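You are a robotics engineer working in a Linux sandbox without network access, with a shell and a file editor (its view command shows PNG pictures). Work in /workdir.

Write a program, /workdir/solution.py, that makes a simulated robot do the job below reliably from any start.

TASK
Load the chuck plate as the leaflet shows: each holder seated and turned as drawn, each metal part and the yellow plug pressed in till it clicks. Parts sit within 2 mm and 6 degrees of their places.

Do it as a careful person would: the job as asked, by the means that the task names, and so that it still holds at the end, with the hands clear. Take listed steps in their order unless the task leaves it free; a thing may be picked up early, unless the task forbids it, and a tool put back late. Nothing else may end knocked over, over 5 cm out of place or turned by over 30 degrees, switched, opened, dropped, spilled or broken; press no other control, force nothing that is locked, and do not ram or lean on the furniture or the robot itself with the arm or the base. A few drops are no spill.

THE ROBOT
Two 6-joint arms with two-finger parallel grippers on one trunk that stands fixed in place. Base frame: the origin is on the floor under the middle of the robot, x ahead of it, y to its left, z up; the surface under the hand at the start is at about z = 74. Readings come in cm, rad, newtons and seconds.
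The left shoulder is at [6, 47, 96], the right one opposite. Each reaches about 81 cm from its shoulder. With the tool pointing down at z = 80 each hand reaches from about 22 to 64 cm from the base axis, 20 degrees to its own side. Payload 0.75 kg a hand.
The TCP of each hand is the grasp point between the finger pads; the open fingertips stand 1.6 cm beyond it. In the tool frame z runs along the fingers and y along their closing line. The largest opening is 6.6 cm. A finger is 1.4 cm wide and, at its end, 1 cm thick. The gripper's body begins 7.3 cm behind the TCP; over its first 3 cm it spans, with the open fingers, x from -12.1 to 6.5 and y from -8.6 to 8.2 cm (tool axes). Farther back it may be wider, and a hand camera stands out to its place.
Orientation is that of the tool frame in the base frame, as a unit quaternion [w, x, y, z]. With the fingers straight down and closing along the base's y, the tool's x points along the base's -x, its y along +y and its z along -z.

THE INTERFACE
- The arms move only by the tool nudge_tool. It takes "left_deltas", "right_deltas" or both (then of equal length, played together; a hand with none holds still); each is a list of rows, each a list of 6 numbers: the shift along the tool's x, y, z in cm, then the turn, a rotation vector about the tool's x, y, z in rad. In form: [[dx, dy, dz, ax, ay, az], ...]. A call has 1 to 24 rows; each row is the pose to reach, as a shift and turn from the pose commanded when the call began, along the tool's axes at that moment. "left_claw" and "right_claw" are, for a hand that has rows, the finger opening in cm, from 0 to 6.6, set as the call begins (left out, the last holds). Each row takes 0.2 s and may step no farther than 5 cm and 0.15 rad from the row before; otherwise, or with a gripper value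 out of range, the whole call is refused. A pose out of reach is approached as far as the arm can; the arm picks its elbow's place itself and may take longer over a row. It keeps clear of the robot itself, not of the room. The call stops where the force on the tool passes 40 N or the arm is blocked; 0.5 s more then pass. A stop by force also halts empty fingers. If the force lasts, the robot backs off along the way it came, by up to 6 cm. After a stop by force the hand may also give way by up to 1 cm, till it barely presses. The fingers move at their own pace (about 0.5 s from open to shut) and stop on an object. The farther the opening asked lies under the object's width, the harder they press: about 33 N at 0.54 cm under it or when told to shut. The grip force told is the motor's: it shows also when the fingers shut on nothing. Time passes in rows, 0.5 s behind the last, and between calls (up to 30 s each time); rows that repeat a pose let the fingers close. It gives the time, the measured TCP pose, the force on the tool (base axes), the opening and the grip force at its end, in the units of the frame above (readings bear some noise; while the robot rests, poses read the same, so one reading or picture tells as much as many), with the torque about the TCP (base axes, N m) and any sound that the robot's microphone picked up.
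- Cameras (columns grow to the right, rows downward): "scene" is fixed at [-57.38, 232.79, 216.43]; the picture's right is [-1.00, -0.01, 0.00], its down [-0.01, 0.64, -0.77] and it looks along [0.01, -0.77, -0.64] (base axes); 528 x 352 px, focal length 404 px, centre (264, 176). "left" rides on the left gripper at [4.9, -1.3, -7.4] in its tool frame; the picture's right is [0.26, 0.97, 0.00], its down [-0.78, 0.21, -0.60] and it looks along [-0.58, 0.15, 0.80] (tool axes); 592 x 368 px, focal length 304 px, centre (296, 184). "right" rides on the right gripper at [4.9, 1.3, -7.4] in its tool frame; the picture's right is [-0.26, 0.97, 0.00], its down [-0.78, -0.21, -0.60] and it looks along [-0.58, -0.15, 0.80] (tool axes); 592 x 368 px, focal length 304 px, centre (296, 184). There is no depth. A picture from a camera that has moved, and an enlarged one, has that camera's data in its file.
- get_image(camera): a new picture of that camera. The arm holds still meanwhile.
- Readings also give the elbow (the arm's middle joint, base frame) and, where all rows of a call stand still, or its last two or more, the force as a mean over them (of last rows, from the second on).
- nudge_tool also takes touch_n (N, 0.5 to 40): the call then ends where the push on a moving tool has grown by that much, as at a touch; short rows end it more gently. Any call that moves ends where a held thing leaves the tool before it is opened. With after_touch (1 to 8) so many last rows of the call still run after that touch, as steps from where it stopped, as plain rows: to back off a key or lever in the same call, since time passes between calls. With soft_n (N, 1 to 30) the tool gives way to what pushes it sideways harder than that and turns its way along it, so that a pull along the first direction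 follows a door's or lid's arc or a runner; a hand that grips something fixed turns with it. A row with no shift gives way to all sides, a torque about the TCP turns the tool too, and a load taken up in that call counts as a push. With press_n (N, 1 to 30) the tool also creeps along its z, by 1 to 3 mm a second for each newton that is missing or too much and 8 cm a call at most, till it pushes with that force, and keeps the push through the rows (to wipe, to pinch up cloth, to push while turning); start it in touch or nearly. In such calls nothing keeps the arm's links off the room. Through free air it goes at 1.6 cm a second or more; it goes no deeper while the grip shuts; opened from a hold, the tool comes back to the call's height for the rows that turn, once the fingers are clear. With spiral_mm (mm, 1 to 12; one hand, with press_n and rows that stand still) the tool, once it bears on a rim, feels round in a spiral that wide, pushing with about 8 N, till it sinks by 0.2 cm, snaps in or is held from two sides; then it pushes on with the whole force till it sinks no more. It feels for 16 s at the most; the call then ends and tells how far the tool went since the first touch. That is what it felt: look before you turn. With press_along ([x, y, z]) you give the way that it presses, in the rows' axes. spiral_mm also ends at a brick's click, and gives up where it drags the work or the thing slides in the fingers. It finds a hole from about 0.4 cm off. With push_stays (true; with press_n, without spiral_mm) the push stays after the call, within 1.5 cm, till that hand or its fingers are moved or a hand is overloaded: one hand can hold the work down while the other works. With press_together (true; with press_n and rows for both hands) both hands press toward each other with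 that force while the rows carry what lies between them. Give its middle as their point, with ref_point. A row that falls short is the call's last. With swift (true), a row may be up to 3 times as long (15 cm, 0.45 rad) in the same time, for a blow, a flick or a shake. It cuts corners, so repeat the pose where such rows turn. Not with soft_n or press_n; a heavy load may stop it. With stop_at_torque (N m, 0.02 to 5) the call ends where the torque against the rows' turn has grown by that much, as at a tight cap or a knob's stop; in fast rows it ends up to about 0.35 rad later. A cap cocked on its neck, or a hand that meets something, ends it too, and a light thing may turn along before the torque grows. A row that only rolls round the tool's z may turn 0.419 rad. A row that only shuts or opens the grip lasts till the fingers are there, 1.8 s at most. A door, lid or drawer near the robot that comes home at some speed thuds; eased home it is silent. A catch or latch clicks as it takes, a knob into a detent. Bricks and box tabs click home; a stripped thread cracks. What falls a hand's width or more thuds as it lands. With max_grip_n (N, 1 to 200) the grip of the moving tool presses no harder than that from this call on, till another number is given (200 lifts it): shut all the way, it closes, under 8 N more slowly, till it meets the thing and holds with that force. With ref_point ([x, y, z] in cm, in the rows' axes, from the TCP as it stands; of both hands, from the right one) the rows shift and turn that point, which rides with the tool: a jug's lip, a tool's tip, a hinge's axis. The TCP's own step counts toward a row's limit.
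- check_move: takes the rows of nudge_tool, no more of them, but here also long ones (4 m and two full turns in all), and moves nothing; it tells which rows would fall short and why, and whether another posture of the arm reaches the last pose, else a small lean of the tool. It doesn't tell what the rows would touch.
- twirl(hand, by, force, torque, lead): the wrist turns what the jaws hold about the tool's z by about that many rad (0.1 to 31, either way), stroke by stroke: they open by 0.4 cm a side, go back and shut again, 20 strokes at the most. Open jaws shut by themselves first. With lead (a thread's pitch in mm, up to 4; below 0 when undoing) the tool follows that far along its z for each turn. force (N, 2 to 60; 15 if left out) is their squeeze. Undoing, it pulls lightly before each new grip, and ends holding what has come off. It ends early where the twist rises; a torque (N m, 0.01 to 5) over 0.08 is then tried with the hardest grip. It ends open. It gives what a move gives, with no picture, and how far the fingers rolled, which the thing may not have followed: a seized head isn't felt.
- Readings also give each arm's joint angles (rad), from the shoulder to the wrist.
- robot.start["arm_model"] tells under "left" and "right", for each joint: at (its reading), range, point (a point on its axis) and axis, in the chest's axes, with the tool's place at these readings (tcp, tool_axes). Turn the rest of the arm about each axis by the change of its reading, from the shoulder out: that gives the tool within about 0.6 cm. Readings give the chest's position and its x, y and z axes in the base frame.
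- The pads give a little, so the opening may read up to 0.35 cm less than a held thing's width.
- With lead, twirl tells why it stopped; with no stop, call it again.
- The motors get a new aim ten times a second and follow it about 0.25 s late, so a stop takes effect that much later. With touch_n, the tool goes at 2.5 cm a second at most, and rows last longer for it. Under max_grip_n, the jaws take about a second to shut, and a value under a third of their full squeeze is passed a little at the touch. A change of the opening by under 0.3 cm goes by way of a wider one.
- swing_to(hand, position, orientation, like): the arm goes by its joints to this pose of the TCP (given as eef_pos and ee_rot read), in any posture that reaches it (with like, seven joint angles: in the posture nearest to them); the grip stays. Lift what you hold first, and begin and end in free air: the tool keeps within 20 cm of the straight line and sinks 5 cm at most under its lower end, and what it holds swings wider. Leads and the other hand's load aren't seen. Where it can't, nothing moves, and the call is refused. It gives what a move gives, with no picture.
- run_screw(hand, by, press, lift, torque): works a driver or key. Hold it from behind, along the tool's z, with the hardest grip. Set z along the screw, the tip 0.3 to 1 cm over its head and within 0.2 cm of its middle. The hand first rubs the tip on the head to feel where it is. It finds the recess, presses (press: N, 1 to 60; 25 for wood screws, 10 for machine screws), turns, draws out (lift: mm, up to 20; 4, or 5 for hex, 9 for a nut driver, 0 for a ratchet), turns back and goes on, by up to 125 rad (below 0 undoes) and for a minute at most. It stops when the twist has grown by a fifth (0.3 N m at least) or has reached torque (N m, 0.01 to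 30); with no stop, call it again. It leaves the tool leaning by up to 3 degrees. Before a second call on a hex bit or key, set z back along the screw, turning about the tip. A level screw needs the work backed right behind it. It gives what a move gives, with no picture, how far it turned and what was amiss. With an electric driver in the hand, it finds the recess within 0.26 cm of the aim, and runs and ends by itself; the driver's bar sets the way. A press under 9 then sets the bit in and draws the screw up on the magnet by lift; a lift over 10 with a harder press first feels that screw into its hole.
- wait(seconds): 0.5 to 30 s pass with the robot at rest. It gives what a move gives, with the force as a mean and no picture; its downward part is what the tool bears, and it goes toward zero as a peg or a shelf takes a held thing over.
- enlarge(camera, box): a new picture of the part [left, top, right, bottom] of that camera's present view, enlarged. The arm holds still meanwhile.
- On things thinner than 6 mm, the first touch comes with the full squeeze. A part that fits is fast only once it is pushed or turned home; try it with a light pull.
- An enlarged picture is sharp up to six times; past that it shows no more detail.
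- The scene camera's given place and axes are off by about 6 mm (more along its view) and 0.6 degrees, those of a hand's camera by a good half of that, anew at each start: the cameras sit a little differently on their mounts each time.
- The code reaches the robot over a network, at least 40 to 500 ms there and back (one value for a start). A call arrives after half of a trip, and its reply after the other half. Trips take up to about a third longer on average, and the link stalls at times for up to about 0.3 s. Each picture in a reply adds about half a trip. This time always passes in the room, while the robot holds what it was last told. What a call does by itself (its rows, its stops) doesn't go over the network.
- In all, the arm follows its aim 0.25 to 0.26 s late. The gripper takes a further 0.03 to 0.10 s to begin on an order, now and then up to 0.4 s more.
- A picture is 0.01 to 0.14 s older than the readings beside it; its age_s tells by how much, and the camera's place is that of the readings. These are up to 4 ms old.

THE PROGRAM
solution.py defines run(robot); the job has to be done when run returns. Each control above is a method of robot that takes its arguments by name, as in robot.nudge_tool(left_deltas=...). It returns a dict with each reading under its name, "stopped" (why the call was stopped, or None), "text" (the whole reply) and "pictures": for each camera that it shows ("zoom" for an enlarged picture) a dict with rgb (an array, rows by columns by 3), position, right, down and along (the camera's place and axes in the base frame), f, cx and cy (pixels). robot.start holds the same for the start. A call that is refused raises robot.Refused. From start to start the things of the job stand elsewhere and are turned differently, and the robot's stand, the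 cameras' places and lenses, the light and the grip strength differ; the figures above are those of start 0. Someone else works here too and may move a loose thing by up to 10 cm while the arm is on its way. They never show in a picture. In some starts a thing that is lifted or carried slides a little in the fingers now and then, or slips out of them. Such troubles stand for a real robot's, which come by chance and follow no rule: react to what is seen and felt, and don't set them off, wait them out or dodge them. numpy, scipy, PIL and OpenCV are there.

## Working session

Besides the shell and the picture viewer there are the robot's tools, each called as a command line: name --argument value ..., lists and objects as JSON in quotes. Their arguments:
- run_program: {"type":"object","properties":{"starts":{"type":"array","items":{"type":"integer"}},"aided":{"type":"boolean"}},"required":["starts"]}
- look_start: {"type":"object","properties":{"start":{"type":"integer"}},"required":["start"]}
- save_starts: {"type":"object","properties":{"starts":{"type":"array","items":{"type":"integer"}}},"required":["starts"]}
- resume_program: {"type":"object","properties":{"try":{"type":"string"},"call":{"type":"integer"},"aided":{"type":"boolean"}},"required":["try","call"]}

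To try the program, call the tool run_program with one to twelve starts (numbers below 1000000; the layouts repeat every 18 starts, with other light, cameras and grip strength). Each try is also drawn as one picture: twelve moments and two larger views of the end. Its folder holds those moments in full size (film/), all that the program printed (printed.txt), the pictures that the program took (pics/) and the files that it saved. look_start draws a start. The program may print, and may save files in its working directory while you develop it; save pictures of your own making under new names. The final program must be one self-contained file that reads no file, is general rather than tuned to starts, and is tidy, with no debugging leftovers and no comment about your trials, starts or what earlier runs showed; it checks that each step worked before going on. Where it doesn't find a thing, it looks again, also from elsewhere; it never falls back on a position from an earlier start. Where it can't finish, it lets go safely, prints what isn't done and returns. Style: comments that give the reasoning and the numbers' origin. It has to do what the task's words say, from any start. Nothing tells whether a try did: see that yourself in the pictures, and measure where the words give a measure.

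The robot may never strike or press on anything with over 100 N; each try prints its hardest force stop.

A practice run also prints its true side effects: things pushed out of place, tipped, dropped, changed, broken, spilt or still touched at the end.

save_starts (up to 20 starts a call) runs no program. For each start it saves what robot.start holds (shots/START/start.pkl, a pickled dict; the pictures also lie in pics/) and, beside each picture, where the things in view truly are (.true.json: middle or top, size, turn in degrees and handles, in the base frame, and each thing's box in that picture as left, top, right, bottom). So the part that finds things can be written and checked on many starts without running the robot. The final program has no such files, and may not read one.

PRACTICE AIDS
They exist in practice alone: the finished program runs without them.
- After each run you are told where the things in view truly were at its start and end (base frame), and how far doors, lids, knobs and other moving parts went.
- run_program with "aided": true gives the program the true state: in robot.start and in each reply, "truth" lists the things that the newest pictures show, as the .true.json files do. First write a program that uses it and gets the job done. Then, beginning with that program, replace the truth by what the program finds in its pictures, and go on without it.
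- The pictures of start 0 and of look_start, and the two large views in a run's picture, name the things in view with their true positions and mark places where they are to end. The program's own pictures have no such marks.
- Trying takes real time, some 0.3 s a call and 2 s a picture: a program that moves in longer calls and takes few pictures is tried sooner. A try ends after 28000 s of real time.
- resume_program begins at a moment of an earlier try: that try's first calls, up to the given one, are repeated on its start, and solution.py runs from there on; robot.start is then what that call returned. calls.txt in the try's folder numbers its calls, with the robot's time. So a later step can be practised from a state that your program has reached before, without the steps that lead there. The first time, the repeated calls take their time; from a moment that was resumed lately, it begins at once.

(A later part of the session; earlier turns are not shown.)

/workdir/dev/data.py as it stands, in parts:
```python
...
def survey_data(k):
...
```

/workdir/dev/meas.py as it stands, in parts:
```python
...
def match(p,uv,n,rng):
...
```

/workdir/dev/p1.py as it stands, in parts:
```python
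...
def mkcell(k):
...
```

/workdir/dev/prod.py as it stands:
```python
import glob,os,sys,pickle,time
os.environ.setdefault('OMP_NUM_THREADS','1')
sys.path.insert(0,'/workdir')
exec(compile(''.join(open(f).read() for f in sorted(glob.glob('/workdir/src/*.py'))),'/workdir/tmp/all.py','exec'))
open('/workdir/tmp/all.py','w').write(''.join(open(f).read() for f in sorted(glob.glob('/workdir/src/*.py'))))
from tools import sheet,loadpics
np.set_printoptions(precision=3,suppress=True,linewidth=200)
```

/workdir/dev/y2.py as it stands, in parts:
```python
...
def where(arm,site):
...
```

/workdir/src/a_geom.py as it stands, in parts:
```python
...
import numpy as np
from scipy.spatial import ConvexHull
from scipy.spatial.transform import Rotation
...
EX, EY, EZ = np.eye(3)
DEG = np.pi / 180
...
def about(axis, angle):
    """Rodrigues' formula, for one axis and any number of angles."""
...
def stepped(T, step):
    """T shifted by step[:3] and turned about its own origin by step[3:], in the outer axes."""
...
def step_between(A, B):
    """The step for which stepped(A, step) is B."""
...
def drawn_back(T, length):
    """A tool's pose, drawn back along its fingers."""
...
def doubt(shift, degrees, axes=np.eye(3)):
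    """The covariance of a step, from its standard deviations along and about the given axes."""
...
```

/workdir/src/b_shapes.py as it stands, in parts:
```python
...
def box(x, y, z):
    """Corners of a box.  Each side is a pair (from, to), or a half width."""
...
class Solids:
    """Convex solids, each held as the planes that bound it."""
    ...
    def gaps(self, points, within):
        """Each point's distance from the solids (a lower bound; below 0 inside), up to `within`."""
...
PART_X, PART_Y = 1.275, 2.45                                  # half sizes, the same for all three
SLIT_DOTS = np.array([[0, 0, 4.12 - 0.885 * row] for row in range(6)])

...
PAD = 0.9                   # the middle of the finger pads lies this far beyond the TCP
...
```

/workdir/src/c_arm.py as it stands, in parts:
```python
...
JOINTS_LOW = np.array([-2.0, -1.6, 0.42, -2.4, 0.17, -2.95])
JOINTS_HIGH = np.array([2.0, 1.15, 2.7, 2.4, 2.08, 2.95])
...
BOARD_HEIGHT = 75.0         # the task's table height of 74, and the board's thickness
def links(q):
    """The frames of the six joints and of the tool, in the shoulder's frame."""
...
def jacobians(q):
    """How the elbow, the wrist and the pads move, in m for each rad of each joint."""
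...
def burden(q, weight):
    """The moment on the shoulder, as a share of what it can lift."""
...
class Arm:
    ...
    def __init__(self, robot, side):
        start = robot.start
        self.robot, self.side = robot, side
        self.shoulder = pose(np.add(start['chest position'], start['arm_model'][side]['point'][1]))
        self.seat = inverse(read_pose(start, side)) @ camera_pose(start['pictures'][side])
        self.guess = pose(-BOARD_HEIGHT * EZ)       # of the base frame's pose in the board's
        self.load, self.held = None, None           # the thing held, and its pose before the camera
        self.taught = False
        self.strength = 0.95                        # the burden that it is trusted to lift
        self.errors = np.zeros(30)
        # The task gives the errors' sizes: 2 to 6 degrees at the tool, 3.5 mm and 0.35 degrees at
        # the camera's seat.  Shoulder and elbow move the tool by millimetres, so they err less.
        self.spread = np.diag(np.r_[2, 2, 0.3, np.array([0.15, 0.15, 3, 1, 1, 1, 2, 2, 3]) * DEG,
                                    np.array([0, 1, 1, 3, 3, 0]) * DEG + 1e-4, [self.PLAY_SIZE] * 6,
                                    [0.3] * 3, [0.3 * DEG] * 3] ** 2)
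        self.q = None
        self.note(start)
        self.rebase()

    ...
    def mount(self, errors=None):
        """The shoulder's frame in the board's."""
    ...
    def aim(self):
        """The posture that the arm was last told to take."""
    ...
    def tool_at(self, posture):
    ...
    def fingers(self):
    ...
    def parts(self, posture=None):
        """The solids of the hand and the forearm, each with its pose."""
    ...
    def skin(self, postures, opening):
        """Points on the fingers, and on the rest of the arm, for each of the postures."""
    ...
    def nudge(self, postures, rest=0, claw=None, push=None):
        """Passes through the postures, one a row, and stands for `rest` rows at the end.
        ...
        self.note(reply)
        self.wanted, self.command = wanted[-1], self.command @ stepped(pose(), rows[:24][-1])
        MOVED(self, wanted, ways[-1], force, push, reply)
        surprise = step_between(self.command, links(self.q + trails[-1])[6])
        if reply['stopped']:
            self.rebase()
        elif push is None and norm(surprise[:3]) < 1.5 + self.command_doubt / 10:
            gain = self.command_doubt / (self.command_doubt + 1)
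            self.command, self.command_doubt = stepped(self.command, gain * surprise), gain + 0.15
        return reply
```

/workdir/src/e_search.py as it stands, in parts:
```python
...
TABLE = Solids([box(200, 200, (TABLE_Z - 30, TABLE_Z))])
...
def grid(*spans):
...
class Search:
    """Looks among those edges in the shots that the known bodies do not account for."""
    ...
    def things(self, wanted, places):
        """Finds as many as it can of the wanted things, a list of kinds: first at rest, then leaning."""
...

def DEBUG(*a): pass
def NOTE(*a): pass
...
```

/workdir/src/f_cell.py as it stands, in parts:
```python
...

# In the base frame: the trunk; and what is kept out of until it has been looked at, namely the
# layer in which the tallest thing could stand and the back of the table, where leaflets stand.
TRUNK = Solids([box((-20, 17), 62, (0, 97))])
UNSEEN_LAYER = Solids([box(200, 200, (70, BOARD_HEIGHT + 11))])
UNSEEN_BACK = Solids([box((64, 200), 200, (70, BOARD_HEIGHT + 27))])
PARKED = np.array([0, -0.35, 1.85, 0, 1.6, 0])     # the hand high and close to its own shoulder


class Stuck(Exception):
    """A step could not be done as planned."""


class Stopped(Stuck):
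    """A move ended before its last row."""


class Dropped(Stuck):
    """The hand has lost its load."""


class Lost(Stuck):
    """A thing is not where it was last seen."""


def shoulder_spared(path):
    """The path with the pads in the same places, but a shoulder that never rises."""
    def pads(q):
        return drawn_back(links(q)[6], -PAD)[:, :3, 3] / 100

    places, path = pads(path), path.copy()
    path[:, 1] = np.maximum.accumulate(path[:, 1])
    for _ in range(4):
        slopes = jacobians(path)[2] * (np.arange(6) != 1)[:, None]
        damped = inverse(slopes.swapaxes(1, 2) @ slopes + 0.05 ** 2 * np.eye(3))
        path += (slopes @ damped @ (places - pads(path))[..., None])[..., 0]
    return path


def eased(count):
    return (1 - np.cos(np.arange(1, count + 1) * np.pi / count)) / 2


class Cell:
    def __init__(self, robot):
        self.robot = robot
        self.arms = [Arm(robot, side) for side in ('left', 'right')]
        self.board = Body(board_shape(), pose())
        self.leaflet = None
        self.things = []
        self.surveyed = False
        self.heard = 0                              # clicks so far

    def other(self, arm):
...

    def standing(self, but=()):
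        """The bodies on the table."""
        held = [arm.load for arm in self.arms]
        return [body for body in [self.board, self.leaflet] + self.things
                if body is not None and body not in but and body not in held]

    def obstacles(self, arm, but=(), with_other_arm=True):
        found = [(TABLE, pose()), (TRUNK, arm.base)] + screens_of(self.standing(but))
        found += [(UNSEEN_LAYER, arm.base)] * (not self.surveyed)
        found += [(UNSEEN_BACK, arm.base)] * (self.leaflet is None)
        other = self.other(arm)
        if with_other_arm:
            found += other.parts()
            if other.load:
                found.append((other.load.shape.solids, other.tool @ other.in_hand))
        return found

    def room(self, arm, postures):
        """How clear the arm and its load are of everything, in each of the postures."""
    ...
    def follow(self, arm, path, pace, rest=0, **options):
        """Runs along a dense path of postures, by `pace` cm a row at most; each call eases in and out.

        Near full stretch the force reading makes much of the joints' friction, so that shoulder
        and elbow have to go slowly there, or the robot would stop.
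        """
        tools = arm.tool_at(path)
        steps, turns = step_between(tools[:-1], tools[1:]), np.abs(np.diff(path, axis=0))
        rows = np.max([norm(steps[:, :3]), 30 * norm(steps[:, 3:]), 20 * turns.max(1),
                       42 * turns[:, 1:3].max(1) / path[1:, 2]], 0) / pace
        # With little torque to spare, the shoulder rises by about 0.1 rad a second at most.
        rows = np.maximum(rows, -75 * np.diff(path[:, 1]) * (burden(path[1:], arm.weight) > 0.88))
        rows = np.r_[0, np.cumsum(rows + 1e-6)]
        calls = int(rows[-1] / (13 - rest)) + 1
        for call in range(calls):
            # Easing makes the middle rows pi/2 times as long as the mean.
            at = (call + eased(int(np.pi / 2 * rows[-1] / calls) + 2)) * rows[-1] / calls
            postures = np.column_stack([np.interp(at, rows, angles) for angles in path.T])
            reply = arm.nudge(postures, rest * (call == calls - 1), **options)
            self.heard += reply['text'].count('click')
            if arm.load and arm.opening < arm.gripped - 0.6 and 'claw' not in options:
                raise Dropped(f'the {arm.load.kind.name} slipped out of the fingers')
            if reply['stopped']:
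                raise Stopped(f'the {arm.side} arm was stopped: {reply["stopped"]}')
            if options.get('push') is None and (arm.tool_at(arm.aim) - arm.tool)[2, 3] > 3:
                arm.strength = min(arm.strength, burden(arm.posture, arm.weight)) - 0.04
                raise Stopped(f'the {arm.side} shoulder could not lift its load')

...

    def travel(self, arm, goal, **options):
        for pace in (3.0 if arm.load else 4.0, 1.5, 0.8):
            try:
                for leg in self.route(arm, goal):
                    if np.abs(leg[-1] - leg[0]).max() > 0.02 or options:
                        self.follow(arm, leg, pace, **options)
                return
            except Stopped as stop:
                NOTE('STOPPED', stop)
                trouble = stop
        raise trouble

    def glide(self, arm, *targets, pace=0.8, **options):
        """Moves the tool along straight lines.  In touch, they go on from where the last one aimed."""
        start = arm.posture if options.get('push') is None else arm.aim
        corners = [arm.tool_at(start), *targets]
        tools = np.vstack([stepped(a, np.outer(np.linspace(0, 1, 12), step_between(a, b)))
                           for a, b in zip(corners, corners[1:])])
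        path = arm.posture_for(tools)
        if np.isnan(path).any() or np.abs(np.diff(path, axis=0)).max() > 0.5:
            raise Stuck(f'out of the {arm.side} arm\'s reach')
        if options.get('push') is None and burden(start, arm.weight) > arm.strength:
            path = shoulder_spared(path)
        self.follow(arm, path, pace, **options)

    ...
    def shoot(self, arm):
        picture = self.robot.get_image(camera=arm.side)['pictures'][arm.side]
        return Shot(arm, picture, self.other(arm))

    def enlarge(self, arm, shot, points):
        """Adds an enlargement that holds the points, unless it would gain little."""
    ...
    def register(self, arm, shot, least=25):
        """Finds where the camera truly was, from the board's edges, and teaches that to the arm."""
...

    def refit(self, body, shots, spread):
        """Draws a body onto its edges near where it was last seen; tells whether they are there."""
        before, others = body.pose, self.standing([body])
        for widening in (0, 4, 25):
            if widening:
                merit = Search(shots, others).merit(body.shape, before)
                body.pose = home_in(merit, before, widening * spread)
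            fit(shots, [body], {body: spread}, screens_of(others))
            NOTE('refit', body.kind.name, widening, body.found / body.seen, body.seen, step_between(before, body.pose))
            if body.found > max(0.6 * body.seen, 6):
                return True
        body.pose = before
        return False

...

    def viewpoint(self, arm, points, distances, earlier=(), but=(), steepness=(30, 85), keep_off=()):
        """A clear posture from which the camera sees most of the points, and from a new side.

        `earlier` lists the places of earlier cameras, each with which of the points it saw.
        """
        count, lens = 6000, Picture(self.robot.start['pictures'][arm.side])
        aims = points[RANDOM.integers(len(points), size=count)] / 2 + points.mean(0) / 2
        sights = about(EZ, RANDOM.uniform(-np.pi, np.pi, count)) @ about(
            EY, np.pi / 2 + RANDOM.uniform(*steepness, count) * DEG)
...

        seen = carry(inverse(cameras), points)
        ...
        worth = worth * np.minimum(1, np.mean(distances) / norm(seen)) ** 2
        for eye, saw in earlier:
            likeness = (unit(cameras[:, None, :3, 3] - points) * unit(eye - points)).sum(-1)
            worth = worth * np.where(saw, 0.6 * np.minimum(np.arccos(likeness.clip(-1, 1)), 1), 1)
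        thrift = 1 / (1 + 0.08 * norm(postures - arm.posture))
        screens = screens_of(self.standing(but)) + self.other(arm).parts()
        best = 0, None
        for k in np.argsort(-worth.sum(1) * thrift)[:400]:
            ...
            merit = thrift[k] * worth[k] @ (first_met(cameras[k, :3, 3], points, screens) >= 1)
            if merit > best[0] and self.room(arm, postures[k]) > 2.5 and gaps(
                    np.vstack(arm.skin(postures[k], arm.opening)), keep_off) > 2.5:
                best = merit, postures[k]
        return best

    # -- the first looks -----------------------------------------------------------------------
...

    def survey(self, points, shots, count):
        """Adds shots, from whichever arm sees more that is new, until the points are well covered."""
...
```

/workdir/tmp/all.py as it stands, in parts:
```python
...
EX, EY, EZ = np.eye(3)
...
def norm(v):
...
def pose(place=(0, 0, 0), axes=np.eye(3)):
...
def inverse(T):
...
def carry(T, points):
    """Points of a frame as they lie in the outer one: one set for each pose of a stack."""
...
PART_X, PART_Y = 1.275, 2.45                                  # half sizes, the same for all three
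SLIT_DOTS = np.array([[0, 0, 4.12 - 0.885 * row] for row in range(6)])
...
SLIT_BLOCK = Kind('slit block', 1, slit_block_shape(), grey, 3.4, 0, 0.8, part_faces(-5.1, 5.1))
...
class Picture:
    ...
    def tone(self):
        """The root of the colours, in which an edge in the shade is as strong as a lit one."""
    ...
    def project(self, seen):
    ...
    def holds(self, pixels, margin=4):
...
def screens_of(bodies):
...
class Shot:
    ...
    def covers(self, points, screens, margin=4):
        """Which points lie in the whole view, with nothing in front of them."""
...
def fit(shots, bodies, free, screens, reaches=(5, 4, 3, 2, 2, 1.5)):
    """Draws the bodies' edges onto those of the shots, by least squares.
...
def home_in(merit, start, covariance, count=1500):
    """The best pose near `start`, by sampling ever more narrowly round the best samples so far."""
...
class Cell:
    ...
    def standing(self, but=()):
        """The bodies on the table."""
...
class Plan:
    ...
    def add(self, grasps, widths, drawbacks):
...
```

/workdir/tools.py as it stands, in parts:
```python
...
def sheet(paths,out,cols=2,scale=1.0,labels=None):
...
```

View /workdir/tmp/s.png

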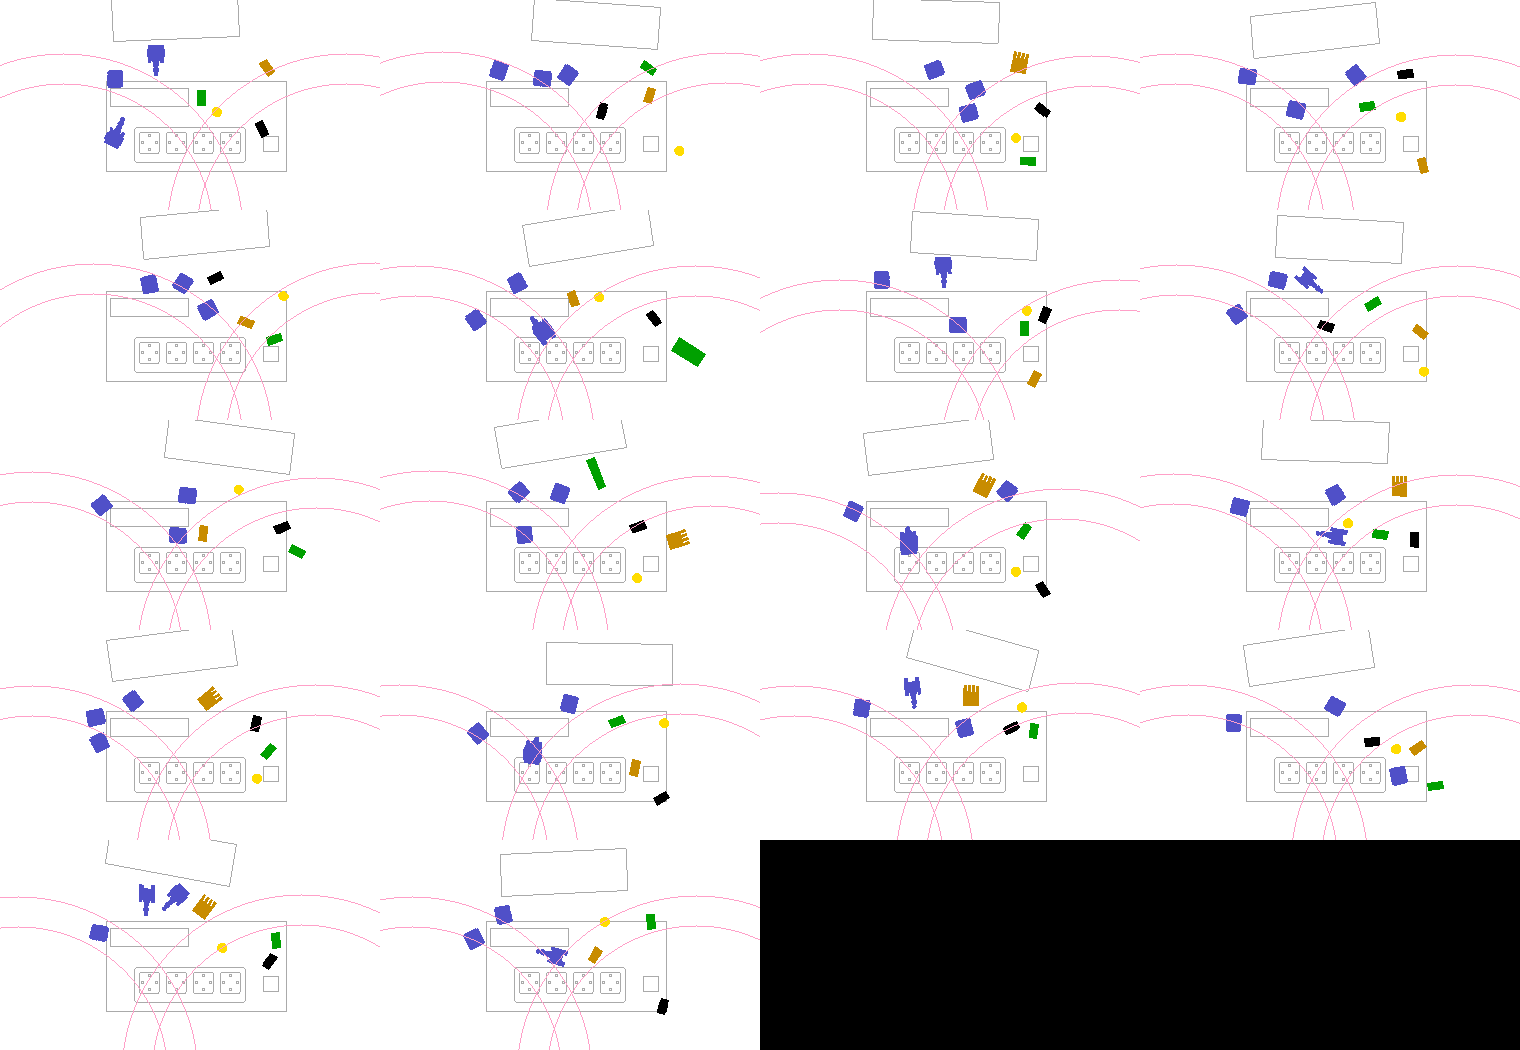

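```bash
cd /workdir; cat dev/data.py; cat dev/d2.py; cat > dev/q2.py <<'EOF'
exec(open('dev/p1.py').read().split("if __name__")[0])
def face(shot,T,side,res=16):
    ys,zs=np.meshgrid(np.arange(-2.6,2.6,1/res),np.arange(5.3,-5.3,-1/res)); P=np.stack([np.full_like(ys,side*PART_X),ys,zs],-1)
    px=shot.pictures[0].project(carry(inverse(shot.pose)@T,P.reshape(-1,3))).reshape(*ys.shape,2).astype(np.float32)
    im=cv2.remap(shot.pictures[0].rgb[:,:,::-1].copy(),px,None,cv2.INTER_CUBIC); return (255*(im/255.)**.6).astype(np.uint8)
ims=[];labs=[]
for k in range(18):
    shots=load(k)[0] if isinstance(load(k),tuple) else load(k); cell=mkcell(k); b=[t for t in cell.things if t.kind is SLIT_BLOCK][0]
    c=[]
    for s in shots:
        e=carry(inverse(b.pose),s.pose[:3,3]); side=np.sign(e[0]); P=carry(b.pose,SLIT_DOTS*[1,1,1]+side*(PART_X+.05)*EX); P=np.vstack([P,carry(b.pose,SLIT_DOTS*[1,1,-1]+side*(PART_X+.05)*EX)])
        if s.covers(P,screens_of(cell.standing([b]))).all(): c.append((abs(e[0])/norm(e)**2,side,s))
    c.sort(key=lambda x:-x[0])
    for q,side,s in c[:3]: ims.append(face(s,b.pose,side)); labs.append('%d %.0f'%(k,q*1000))
sheet(ims,'tmp/s.png',18,1.0,labs)
EOF
python dev/q2.py
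```

```text
# offline access to the survey data
RUNS={0:'006',1:'006',2:'007',5:'008',10:'008',16:'008'}
NAMES={'sprung holder':'holder','slit block':'slit block','brass comb':'comb','dovetail punch':'punch','blanking plug':'plug','chuck plate leaflet':'leaflet'}
def mkshot(d):
    s=Shot.__new__(Shot); s.pictures=[Picture(p) for p in d['pics']]; s.pose=d['pose']; s.covariance=d['cov']; s.maps={}
    s.fingers=[(FINGER_SOLIDS,T) for T in d['fingers']]
    s.others=[(S,T) for S,T in zip((PALM_SOLIDS,FOREARM_SOLIDS,FINGER_SOLIDS,FINGER_SOLIDS),d['others'])]; s.registered=d['reg']
    return s
def truths(lists):
    out=[]; P=None
    for L in lists:
        for t in L or []:
            if t['name']=='chuck plate': P=np.array([*t['centre'][:2],75])
    for L in lists:
        for t in L or []:
            if t['name'] in NAMES and not any(n==NAMES[t['name']] and norm(c-(np.array(t['centre'])-P))<1 for n,c,_,_ in out): out.append((NAMES[t['name']],np.array(t['centre'])-P,t['yaw'],t['tilt']))
    return out,P
def survey_data(k):
    L,X=pickle.load(open(f'/workdir/runs/{RUNS.get(k,"010")}_start{k}/log.pkl','rb'))
    return [mkshot(d) for d in X['shots']],*truths(X['truth']),X
def overlay(shot,bodies,pic=0,scale=1,screens=()):
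    p=shot.pictures[pic]; im=cv2.resize(np.ascontiguousarray((255*(p.rgb[:,:,::-1]/255.)**0.8).astype(np.uint8)),None,fx=scale,fy=scale,interpolation=cv2.INTER_CUBIC)
    for b,c in zip(bodies,itertools.cycle([(0,0,255),(0,255,0),(255,0,255),(255,255,0),(0,255,255),(255,128,0)])):
        some=shot.edges(b,list(screens)+screens_of([o for o in bodies if o is not b]))
        for u,v in (p.project(carry(inverse(shot.pose)@b.pose,b.shape.points[some]))+.5)*scale-.5:
            if 0<=u<im.shape[1]-1 and 0<=v<im.shape[0]-1: im[int(v+.5),int(u+.5)]=c
    return cv2.rotate(im,cv2.ROTATE_180)
exec(open('dev/prod.py').read()); exec(open('dev/data.py').read())
board=Body(board_shape(),pose()); LF=leaflet_shape()
def DEBUG(S,b):
    n,c,y,tl=min(T,key=lambda r:norm(r[1]-b.pose[:3,3]))
    if b.kind is None:
        n,c,y,tl=[r for r in T if r[0]=='leaflet'][0]; print('  leaflet m %.2f f %.0f r %.2f'%(b.merit,b.found,b.found/b.seen),carry(inverse(b.pose),c).round(1),'dyaw %.0f'%(np.arctan2(b.pose[1,0],b.pose[0,0])/DEG-90-y)); return
    d=norm(c-b.pose[:3,3]); ok=d<.4 and n in b.kind.name
    if not ok or b.merit<.29 or b.found/b.seen<.68 or '-v' in sys.argv:
      print('  ',b.kind.name,'OK' if ok else 'FALSE','m %.2f f %.0f r %.2f'%(b.merit,b.found,b.found/b.seen),S.colour(b.shape,b.pose).astype(int),'gap %.2f d %.2f'%(S.gap(b.kind,b.pose),d),n,'dyaw %.0f'%((np.arctan2(b.pose[1,0],b.pose[0,0])/DEG-y+90)%180-90),'tilt %.0f/%d'%(np.arccos(b.pose[2,2])/DEG,tl))
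for k in [int(a) for a in sys.argv[1:] if a!='-v']:
    shots,T,P,X=survey_data(k); t=time.time()
    S=Search(shots,[board]); L=S.leaflet(LF)
    if L: S.know(L)
    F=S.things([k_ for k_ in KINDS for _ in range(k_.count)],grid(np.arange(-12,37.),np.arange(-50,42.),[0]))
    bad=[]
    for b in F:
        n,c,y,tl=min(T,key=lambda r:norm(r[1]-b.pose[:3,3])); tilt=np.arccos(b.pose[2,2])/DEG
        if b.kind is SLIT_BLOCK: tilt=min(tilt,180-tilt)
        if norm(c-b.pose[:3,3])>.4 or n not in b.kind.name or abs(tilt-tl)>5 or (tl==0 and n!='plug' and abs((np.arctan2(b.pose[1,0],b.pose[0,0])/DEG-y+90)%180-90)>4): bad.append(b.kind.name)
    print(k,'found',len(F),'bad',bad,'t %.0f'%(time.time()-t),flush=True)
    pickle.dump(([(b.kind.name,b.pose) for b in F],L and L.pose,P),open(f'tmp/found{k}.pkl','wb'))Traceback (most recent call last):
  File "/workdir/dev/q2.py", line 8, in <module>
    shots=load(k)[0] if isinstance(load(k),tuple) else load(k); cell=mkcell(k); b=[t for t in cell.things if t.kind is SLIT_BLOCK][0]
                                   ^^^^
NameError: name 'load' is not defined. Did you mean: 'float'?
```

```bash
cd /workdir; sed -i 's/shots=load(k)\[0\] if isinstance(load(k),tuple) else load(k);/shots=survey_data(k)[0];/' dev/q2.py; python dev/q2.py
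```

```text
(no output)
```

View /workdir/tmp/s.png

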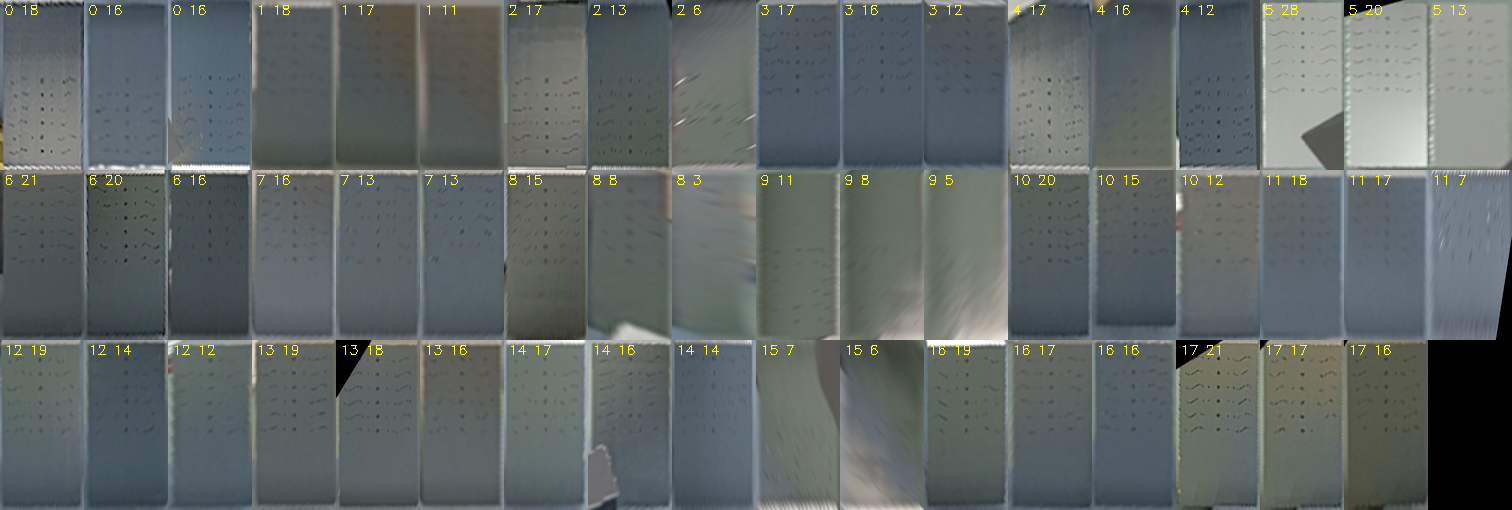

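```bash
cd /workdir; cp -r src tmp/src_bak1; python - <<'EOF'
import re
def sub(path,old,new,count=1):
    s=open(path).read(); assert old in s,(path,old[:60]); open(path,'w').write(s.replace(old,new,count))
def between(path,a,b,new):
    s=open(path).read(); i=s.index(a); j=s.index(b,i) if b else len(s); open(path,'w').write(s[:i]+new+s[j:])

sub('src/a_geom.py','from scipy.spatial import ConvexHull','from scipy.sparse.csgraph import dijkstra\nfrom scipy.spatial import ConvexHull')
sub('src/b_shapes.py',"SLIT_DOTS = np.array([[0, 0, 4.12 - 0.885 * row] for row in range(6)])","SLIT_PITCH = 0.885                                            # of the rows in the block's upper half")
sub('src/c_arm.py',"        self.strength = 0.95  ","        self.strength = 0.96  ")
sub('src/c_arm.py',"""            self.command, self.command_doubt = stepped(self.command, gain * surprise), gain + 0.15
""","""            self.command, self.command_doubt = stepped(self.command, gain * surprise), gain + 0.15
        elif push is None:                  # one large surprise may be a touch, but not a series
            self.command_doubt += 15
""")
f='src/f_cell.py'
between(f,'# In the base frame: the trunk','def eased','''# In the base frame: the trunk; and what is kept out of until it has been looked at, namely the
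# layer in which the tallest thing could stand and the back of the table, where leaflets stand.
TRUNK = Solids([box((-20, 17), 62, (0, 97))])
UNSEEN_LAYER = Solids([box(200, 200, (70, BOARD_HEIGHT + 11))])
UNSEEN_BACK = Solids([box((64, 200), 200, (70, BOARD_HEIGHT + 27))])
# In the board's frame: the part of the table that is searched, and the rest, which stays unseen.
FIELD_X, FIELD_Y = (-12, 37), (-50, 42)
UNSEEN_SIDE = Solids([box(200, (-200, FIELD_Y[0] - 2), (-5, 8)),
                      box((20, 200), (-200, FIELD_Y[0] - 2), (-5, 27))])
PARKED = np.array([0, -0.35, 1.85, 0, 1.6, 0])     # the hand high and close to its own shoulder
# With a load and a straighter elbow than this, the joints' friction reads as 40 N and stops it.
LEAST_BEND = 0.58


class Stuck(Exception):
    """A step could not be done as planned."""


class Stopped(Stuck):
    """A move ended before its last row."""


def shoulder_spared(path):
    """The path with the pads in much the same places, but a shoulder that never rises."""
    def pads(q):
        return drawn_back(links(q)[6], -PAD)[:, :3, 3] / 100

    places, path = pads(path), path.copy()
    path[:, 1] = np.maximum.accumulate(path[:, 1])
    for _ in range(4):
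        slopes = jacobians(path)[2] * (np.arange(6) != 1)[:, None]
        damped = inverse(slopes.swapaxes(1, 2) @ slopes + 0.05 ** 2 * np.eye(3))
        path += (slopes @ damped @ (places - pads(path))[..., None])[..., 0]
    return path[path[:, 2] > min(LEAST_BEND, path[1, 2] - 0.01, path[0, 2] - 0.03)]


''')
sub(f,"""        found = [(TABLE, pose()), (TRUNK, arm.base)] + screens_of(self.standing(but))
        found += [(UNSEEN_LAYER, arm.base)] * (not self.surveyed)
""","""        found = [(TABLE, pose()), (TRUNK, arm.base)] + screens_of(self.standing(but))
        found += [(UNSEEN_SIDE, pose()) if self.surveyed else (UNSEEN_LAYER, arm.base)]
""")
sub(f,"""        self.heard = 0                              # clicks so far
""","""        self.lost_at = None                         # where a missing thing is to be sought first
        self.clicks = 0
""")
sub(f,"""    def standing(self, but=()):""","""    def lose(self, thing, why):
        \"\"\"Strikes a thing off the list, so that it will be sought anew.\"\"\"
        self.things.remove(thing)
        self.lost_at, self.surveyed = thing.pose[:3, 3], False
        return Stuck(f'the {thing.kind.name} {why}')

    def listen(self, reply):
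        self.clicks += 'snap' in reply['text'] or 'click' in reply['text']
        return reply

    def standing(self, but=()):""")
between(f,"            reply = arm.nudge(postures, rest * (call","    def travel(",'''            reply = self.listen(arm.nudge(postures, rest * (call == calls - 1), **options))
            if arm.load and arm.opening < 0.5:
                thing, arm.load = arm.load, None
                thing.pose = arm.tool @ arm.in_hand
                raise self.lose(thing, 'slipped out of the fingers')
            sagging = options.get('push') is None and (arm.tool_at(arm.aim) - arm.tool)[2, 3] > 3
            if sagging and burden(arm.posture, arm.weight) > 0.92:
                arm.strength = max(arm.strength - 0.02, 0.9)
            if sagging or reply['stopped']:
                raise Stopped(f'the {arm.side} arm: {reply["stopped"] or "it did not rise"}')

    def waypoints(self, arm, start, goal):
        """The start, the goal, and postures through which a way between them may lead."""
        # Leaning back at the shoulder lifts the hand at any reach; the wrist keeps its aim.
        lifts = np.outer([0.12, 0.25, 0.4, 0.6], [0, -1, 0, 0, 1, 0])
        points = [start + lifts, goal + lifts]
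        # A load that is too much for the shoulder is raised by the elbow or by a roll of the
        # forearm, and then folded in under or beside the forearm till the shoulder can take it.
        if burden(start, arm.weight) > arm.strength:
            folds = start + grid([0], [0], [-0.3, -0.15, 0, 0.2, 0.4], [-1.4, -0.7, 0, 0.7, 1.4],
                                 [0, 0.5, 1, 2], [0])
            points += [folds, folds - [0, 0.35, 0, 0, 0, 0]]
        low, high = arm.errors[arm.OFFSET] + [JOINTS_LOW, JOINTS_HIGH]
        low[2] = LEAST_BEND
        points = np.clip(np.vstack(points), np.min([low, start, goal], 0), np.max([high, start, goal], 0))
        return np.vstack([start, goal, np.unique(points, axis=0)])

    def route(self, arm, goal):
        """The legs of the shortest way that is clear and asks no more of the shoulder than it can
        give.  Each leg is tested only once it is part of the best way so far.
        """
        nodes = self.waypoints(arm, arm.posture, goal)
        ends, rooms = arm.tool_at(nodes[:2])[:, :3, 3], self.room(arm, nodes[:2])

        def squeeze(postures):
            # In flight the arm may be 2 cm off its way; near the ends it is slow and true.
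            away = norm(arm.tool_at(postures)[:, None, :3, 3] - ends)
            needed = np.minimum(2.5, (rooms - 0.3 * np.abs(rooms) + 0.2 * away).min(1) - 0.1)
            short = (needed - self.room(arm, postures)).clip(0)
            return np.where(short < 0.3 + 0.6 * needed.clip(0), 15 * short, np.inf)

        def overload(postures):
            excess = (burden(postures, arm.weight) - arm.strength).clip(0)
            return np.where(excess < 0.04, 200 * excess, np.inf)

        def leg(a, b):
            return np.linspace(nodes[a], nodes[b], 2 + int(12 * lengths[a, b]))

        steps = nodes - nodes[:, None]
        lengths, rising = norm(steps * [3, 3, 2.5, 1, 1, 0.8]), steps[..., 1] < -0.01
        tight, heavy = squeeze(nodes), overload(nodes)
        costs = 1 + lengths + np.maximum.outer(tight, tight) + np.where(rising, np.maximum.outer(heavy, heavy), 0)
        tested = set()
        while len(tested) < 500:
            (_, cost, *_), before = dijkstra(costs, indices=0, return_predecessors=True)
            if np.isinf(cost):
                break
            way = [(before[1], 1)]
            while way[0][0] != 0:
                way.insert(0, (before[way[0][0]], way[0][0]))
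            if tested.issuperset(way):
                NOTE('route', arm.side, cost, len(way), len(tested), 'burden', burden(nodes[:2], arm.weight))
                return [leg(a, b) for a, b in way]
            for a, b in set(way) - tested:
                costs[a, b] = (1 + lengths[a, b] + squeeze(leg(a, b)).max()
                               + (overload(leg(a, b)).max() if rising[a, b] else 0))
                tested.add((a, b))
        raise Stuck(f'no clear way for the {arm.side} arm')

''')
between(f,"    def travel(","    def glide(",'''    def travel(self, arm, goal, **options):
        """Goes to a posture; after a stop it tries again more slowly."""
        if np.isnan(goal).any():
            raise Stuck(f'out of the {arm.side} arm\\'s reach')
        for pace in (3.0 if arm.load else 4.0, 1.5, 0.8):
            if np.abs(goal - arm.posture).max() < 0.03 and not options:
                return
            try:
                for leg in self.route(arm, goal):
                    self.follow(arm, leg, pace, **options)
                return
            except Stopped as stop:
                NOTE('STOPPED', stop)
                trouble = stop
        raise trouble

''')
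sub(f,"picture = self.robot.get_image(camera=arm.side)['pictures'][arm.side]","picture = self.listen(self.robot.get_image(camera=arm.side))['pictures'][arm.side]")
between(f,"    def refit(","    def viewpoint(",'''    def refit(self, body, shots, spread, widenings=(4, 25)):
        """Draws a body onto its edges near where it was last seen; tells whether they are there.

        Where the fit is right, 0.7 to 1 of the edges in sight are found.
        """
        before, others, best = body.pose, self.standing([body]), (0.6, None)
        for widening in (0, *widenings):
            if widening:
                merit = Search(shots, others).merit(body.shape, before)
                body.pose = home_in(merit, before, widening * spread)
            fit(shots, [body], {body: spread * max(widening, 1)}, screens_of(others))
            NOTE('refit', body.kind.name, widening, body.found / body.seen, body.seen, step_between(before, body.pose))
            # A wider search has to do clearly better, since it has more chances of a false match.
            share = body.found / body.seen - 0.05 * bool(widening)
            if share > best[0] and body.found > (12 if widening else 6):
                best = share, body.pose
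            if best[0] > 0.75:
                break
        body.pose = before if best[1] is None else best[1]
        return best[1] is not None

    def find_load(self, arm, shot):
        """Finds anew how the load sits in the hand."""
        load, pads = arm.load, drawn_back(shot.pose @ inverse(arm.eye), -PAD)
        # Between flat pads a thing can slide and swivel, but hardly move in any other way.
        spread = doubt([0.2, 0.1, 0.2], [0.8, 2.5, 0.8], pads[:3, :3])
        swivels = pads @ pose(axes=about(EY, np.arange(-90, 91, 6) * DEG)) @ inverse(pads)
        load.pose = shot.pose @ arm.held
        if not self.refit(load, [shot], spread):
            search, guesses = Search([shot], self.standing()), swivels @ load.pose
            load.pose = max(guesses, key=lambda T: search.merit(load.shape, T)(T[None], 5)[0])
            if not self.refit(load, [shot], spread):
                return False
        arm.held = inverse(shot.pose) @ load.pose
        return True

    def look(self, arm, focus=None):
        """A shot whose camera is tied to the board."""
        shot = self.shoot(arm)
        if focus is not None:
            self.enlarge(arm, shot, focus)
        if arm.load:
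            shot.saw_load = self.find_load(arm, shot)
            shot.fingers.append((arm.load.shape.solids, arm.held))
            shot.maps = {}
        self.register(arm, shot)
        if arm.load:
            arm.load.pose = shot.pose @ arm.held
        return shot

''')
between(f,"    def survey(",None,'''    def survey(self, points, shots, arms, distances=(28, 42), **options):
        """Adds a shot for each of the arms listed, each to show most that is new of the points."""
        for arm in arms:
            self.travel(self.other(arm), PARKED)
            posture = self.viewpoint(arm, points, distances, shots, **options)
            if posture is not None:
                self.travel(arm, posture)
                shots.append(self.look(arm, points))

    def nearer_arm(self, place):
        return min(self.arms, key=lambda arm: norm(arm.mount()[:3, 3] - place))

''')
sub(f,'''def viewpoint(self, arm, points, distances, earlier=(), but=(), steepness=(30, 85), keep_off=()):
        """A clear posture from which the camera sees most of the points, and from a new side.

        `earlier` lists the places of earlier cameras, each with which of the points it saw.
        """''','''def viewpoint(self, arm, points, distances, earlier, steepness=(45, 88)):
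        """A clear posture from which the camera sees most of the points, and from another side
        than the earlier shots did; or None.
        """''')
sub(f,'''        for eye, saw in earlier:
''','''        screens = screens_of(self.standing())
        for shot in earlier:
            eye = shot.pose[:3, 3]
            saw = shot.covers(points, screens, 15) & (norm(points - eye) < 1.3 * max(distances))
''')
sub(f,"        screens = screens_of(self.standing(but)) + self.other(arm).parts()\n","        screens += self.other(arm).parts()\n")
sub(f,'''self.room(arm, postures[k]) > 2.5 and gaps(
                    np.vstack(arm.skin(postures[k], arm.opening)), keep_off) > 2.5:
                best = merit, postures[k]
        return best
''','''self.room(arm, postures[k]) > 2.5:
                best = merit, postures[k]
        return best[1]
''')

f='src/e_search.py'
sub(f,"def DEBUG(*a): pass",'''
def slit_faces(at):
    """Points on the slit block's two broad faces: (face, half, across, along)."""
    points = grid([1, -1], [1, -1], np.arange(-1.8, 1.9, 0.12), np.arange(0.3, 4.8, 0.1))
    points = np.c_[points[:, 0] * (PART_X + 0.05), points[:, 2], points[:, 1] * points[:, 3]]
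    return carry(at, points).reshape(2, 2, 31, -1, 3)


def slit_marks(shot, at, screens):
    """How strongly the upper and the lower half of the block show stripes at the slits' pitch."""
    face = slit_faces(at)[int(carry(inverse(at), shot.pose[:3, 3])[0] < 0)]
    if not shot.covers(face.reshape(-1, 3), screens).all():
        return np.zeros(2)
    seen = carry(inverse(shot.pose), face.reshape(62, -1, 3))
    picture = [picture for picture in shot.pictures if picture.holds(picture.project(seen)).all()][-1]
    values = cv2.remap(picture.tone(), picture.project(seen).astype(np.float32), None, cv2.INTER_LINEAR)
    # Differences along the block take out its shading, and the window its ends.
    slopes = np.diff(values.reshape(2, 31, -1, 3).mean((1, 3)))
    wave = np.exp(2j * np.pi * 0.1 / SLIT_PITCH * np.arange(slopes.shape[1]))
    return np.abs(slopes @ (wave * np.hanning(len(wave)))) ** 2


def DEBUG(*a): pass''')
EOF
cat > dev/q2.py <<'EOF'
exec(open('dev/p1.py').read().split("if __name__")[0])
for k in range(18):
    shots=survey_data(k)[0]; cell=mkcell(k); b=[t for t in cell.things if t.kind is SLIT_BLOCK][0]
    M=np.array([slit_marks(s,b.pose,screens_of(cell.standing([b]))) for s in shots])*1e4; M=M[M.sum(1)>0]
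    print(k,'z%.0f'%b.pose[2,2],M.sum(0).round(2),[tuple(m.round(1).tolist()) for m in M])
EOF
python dev/q2.py
```

```text
0 z-1 [ 0.67 45.91] [(0.0, 0.1), (0.2, 35.9), (0.0, 0.2), (0.0, 0.7), (0.4, 7.0), (0.0, 2.0)]
1 z1 [17.08  0.22] [(5.0, 0.1), (5.5, 0.0), (6.3, 0.1), (0.3, 0.0)]
2 z-1 [ 5.21 34.83] [(0.0, 0.0), (0.0, 1.3), (0.0, 0.8), (5.2, 32.7)]
3 z1 [28.55  0.2 ] [(7.8, 0.0), (2.8, 0.0), (0.0, 0.0), (0.0, 0.0), (11.0, 0.1), (5.6, 0.0), (0.0, 0.0), (1.3, 0.0)]
4 z-1 [0.42 8.2 ] [(0.0, 1.1), (0.0, 5.3), (0.3, 0.2), (0.0, 0.0), (0.0, 1.6)]
5 z0 [36.67  0.02] [(17.3, 0.0), (19.4, 0.0)]
6 z1 [93.85  0.21] [(12.7, 0.0), (5.0, 0.0), (3.7, 0.0), (18.3, 0.0), (34.2, 0.0), (7.7, 0.0), (12.2, 0.1), (0.0, 0.0)]
7 z1 [42.45  0.65] [(6.0, 0.0), (8.3, 0.5), (0.0, 0.0), (0.1, 0.0), (0.2, 0.0), (8.5, 0.0), (8.6, 0.0), (7.7, 0.0), (0.1, 0.0), (2.9, 0.0)]
8 z1 [15.3   0.84] [(3.4, 0.0), (2.4, 0.1), (0.1, 0.0), (9.4, 0.7)]
9 z0 [0.03 2.47] [(0.0, 0.2), (0.0, 2.2), (0.0, 0.1)]
10 z1 [36.66  0.4 ] [(4.6, 0.0), (5.8, 0.0), (3.7, 0.1), (8.3, 0.2), (2.2, 0.0), (12.0, 0.0), (0.0, 0.0)]
11 z1 [12.09  0.07] [(3.4, 0.0), (0.0, 0.0), (0.2, 0.0), (0.1, 0.0), (8.3, 0.0), (0.2, 0.0), (0.0, 0.0)]
12 z1 [24.04  0.13] [(6.3, 0.0), (4.5, 0.0), (1.2, 0.0), (1.0, 0.0), (11.0, 0.0)]
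13 z1 [31.98  0.65] [(5.6, 0.5), (0.0, 0.0), (0.0, 0.0), (3.3, 0.0), (5.8, 0.1), (17.2, 0.0)]
14 z1 [17.7   0.11] [(7.2, 0.0), (8.2, 0.1), (2.2, 0.0)]
15 z-1 [0.01 0.17] [(0.0, 0.2)]
16 z1 [45.31  0.61] [(5.8, 0.2), (11.2, 0.0), (11.7, 0.1), (1.4, 0.0), (3.0, 0.0), (0.0, 0.0), (12.2, 0.3)]
17 z1 [59.23  0.36] [(15.0, 0.0), (30.4, 0.0), (13.8, 0.0), (0.1, 0.0), (0.0, 0.3)]
```

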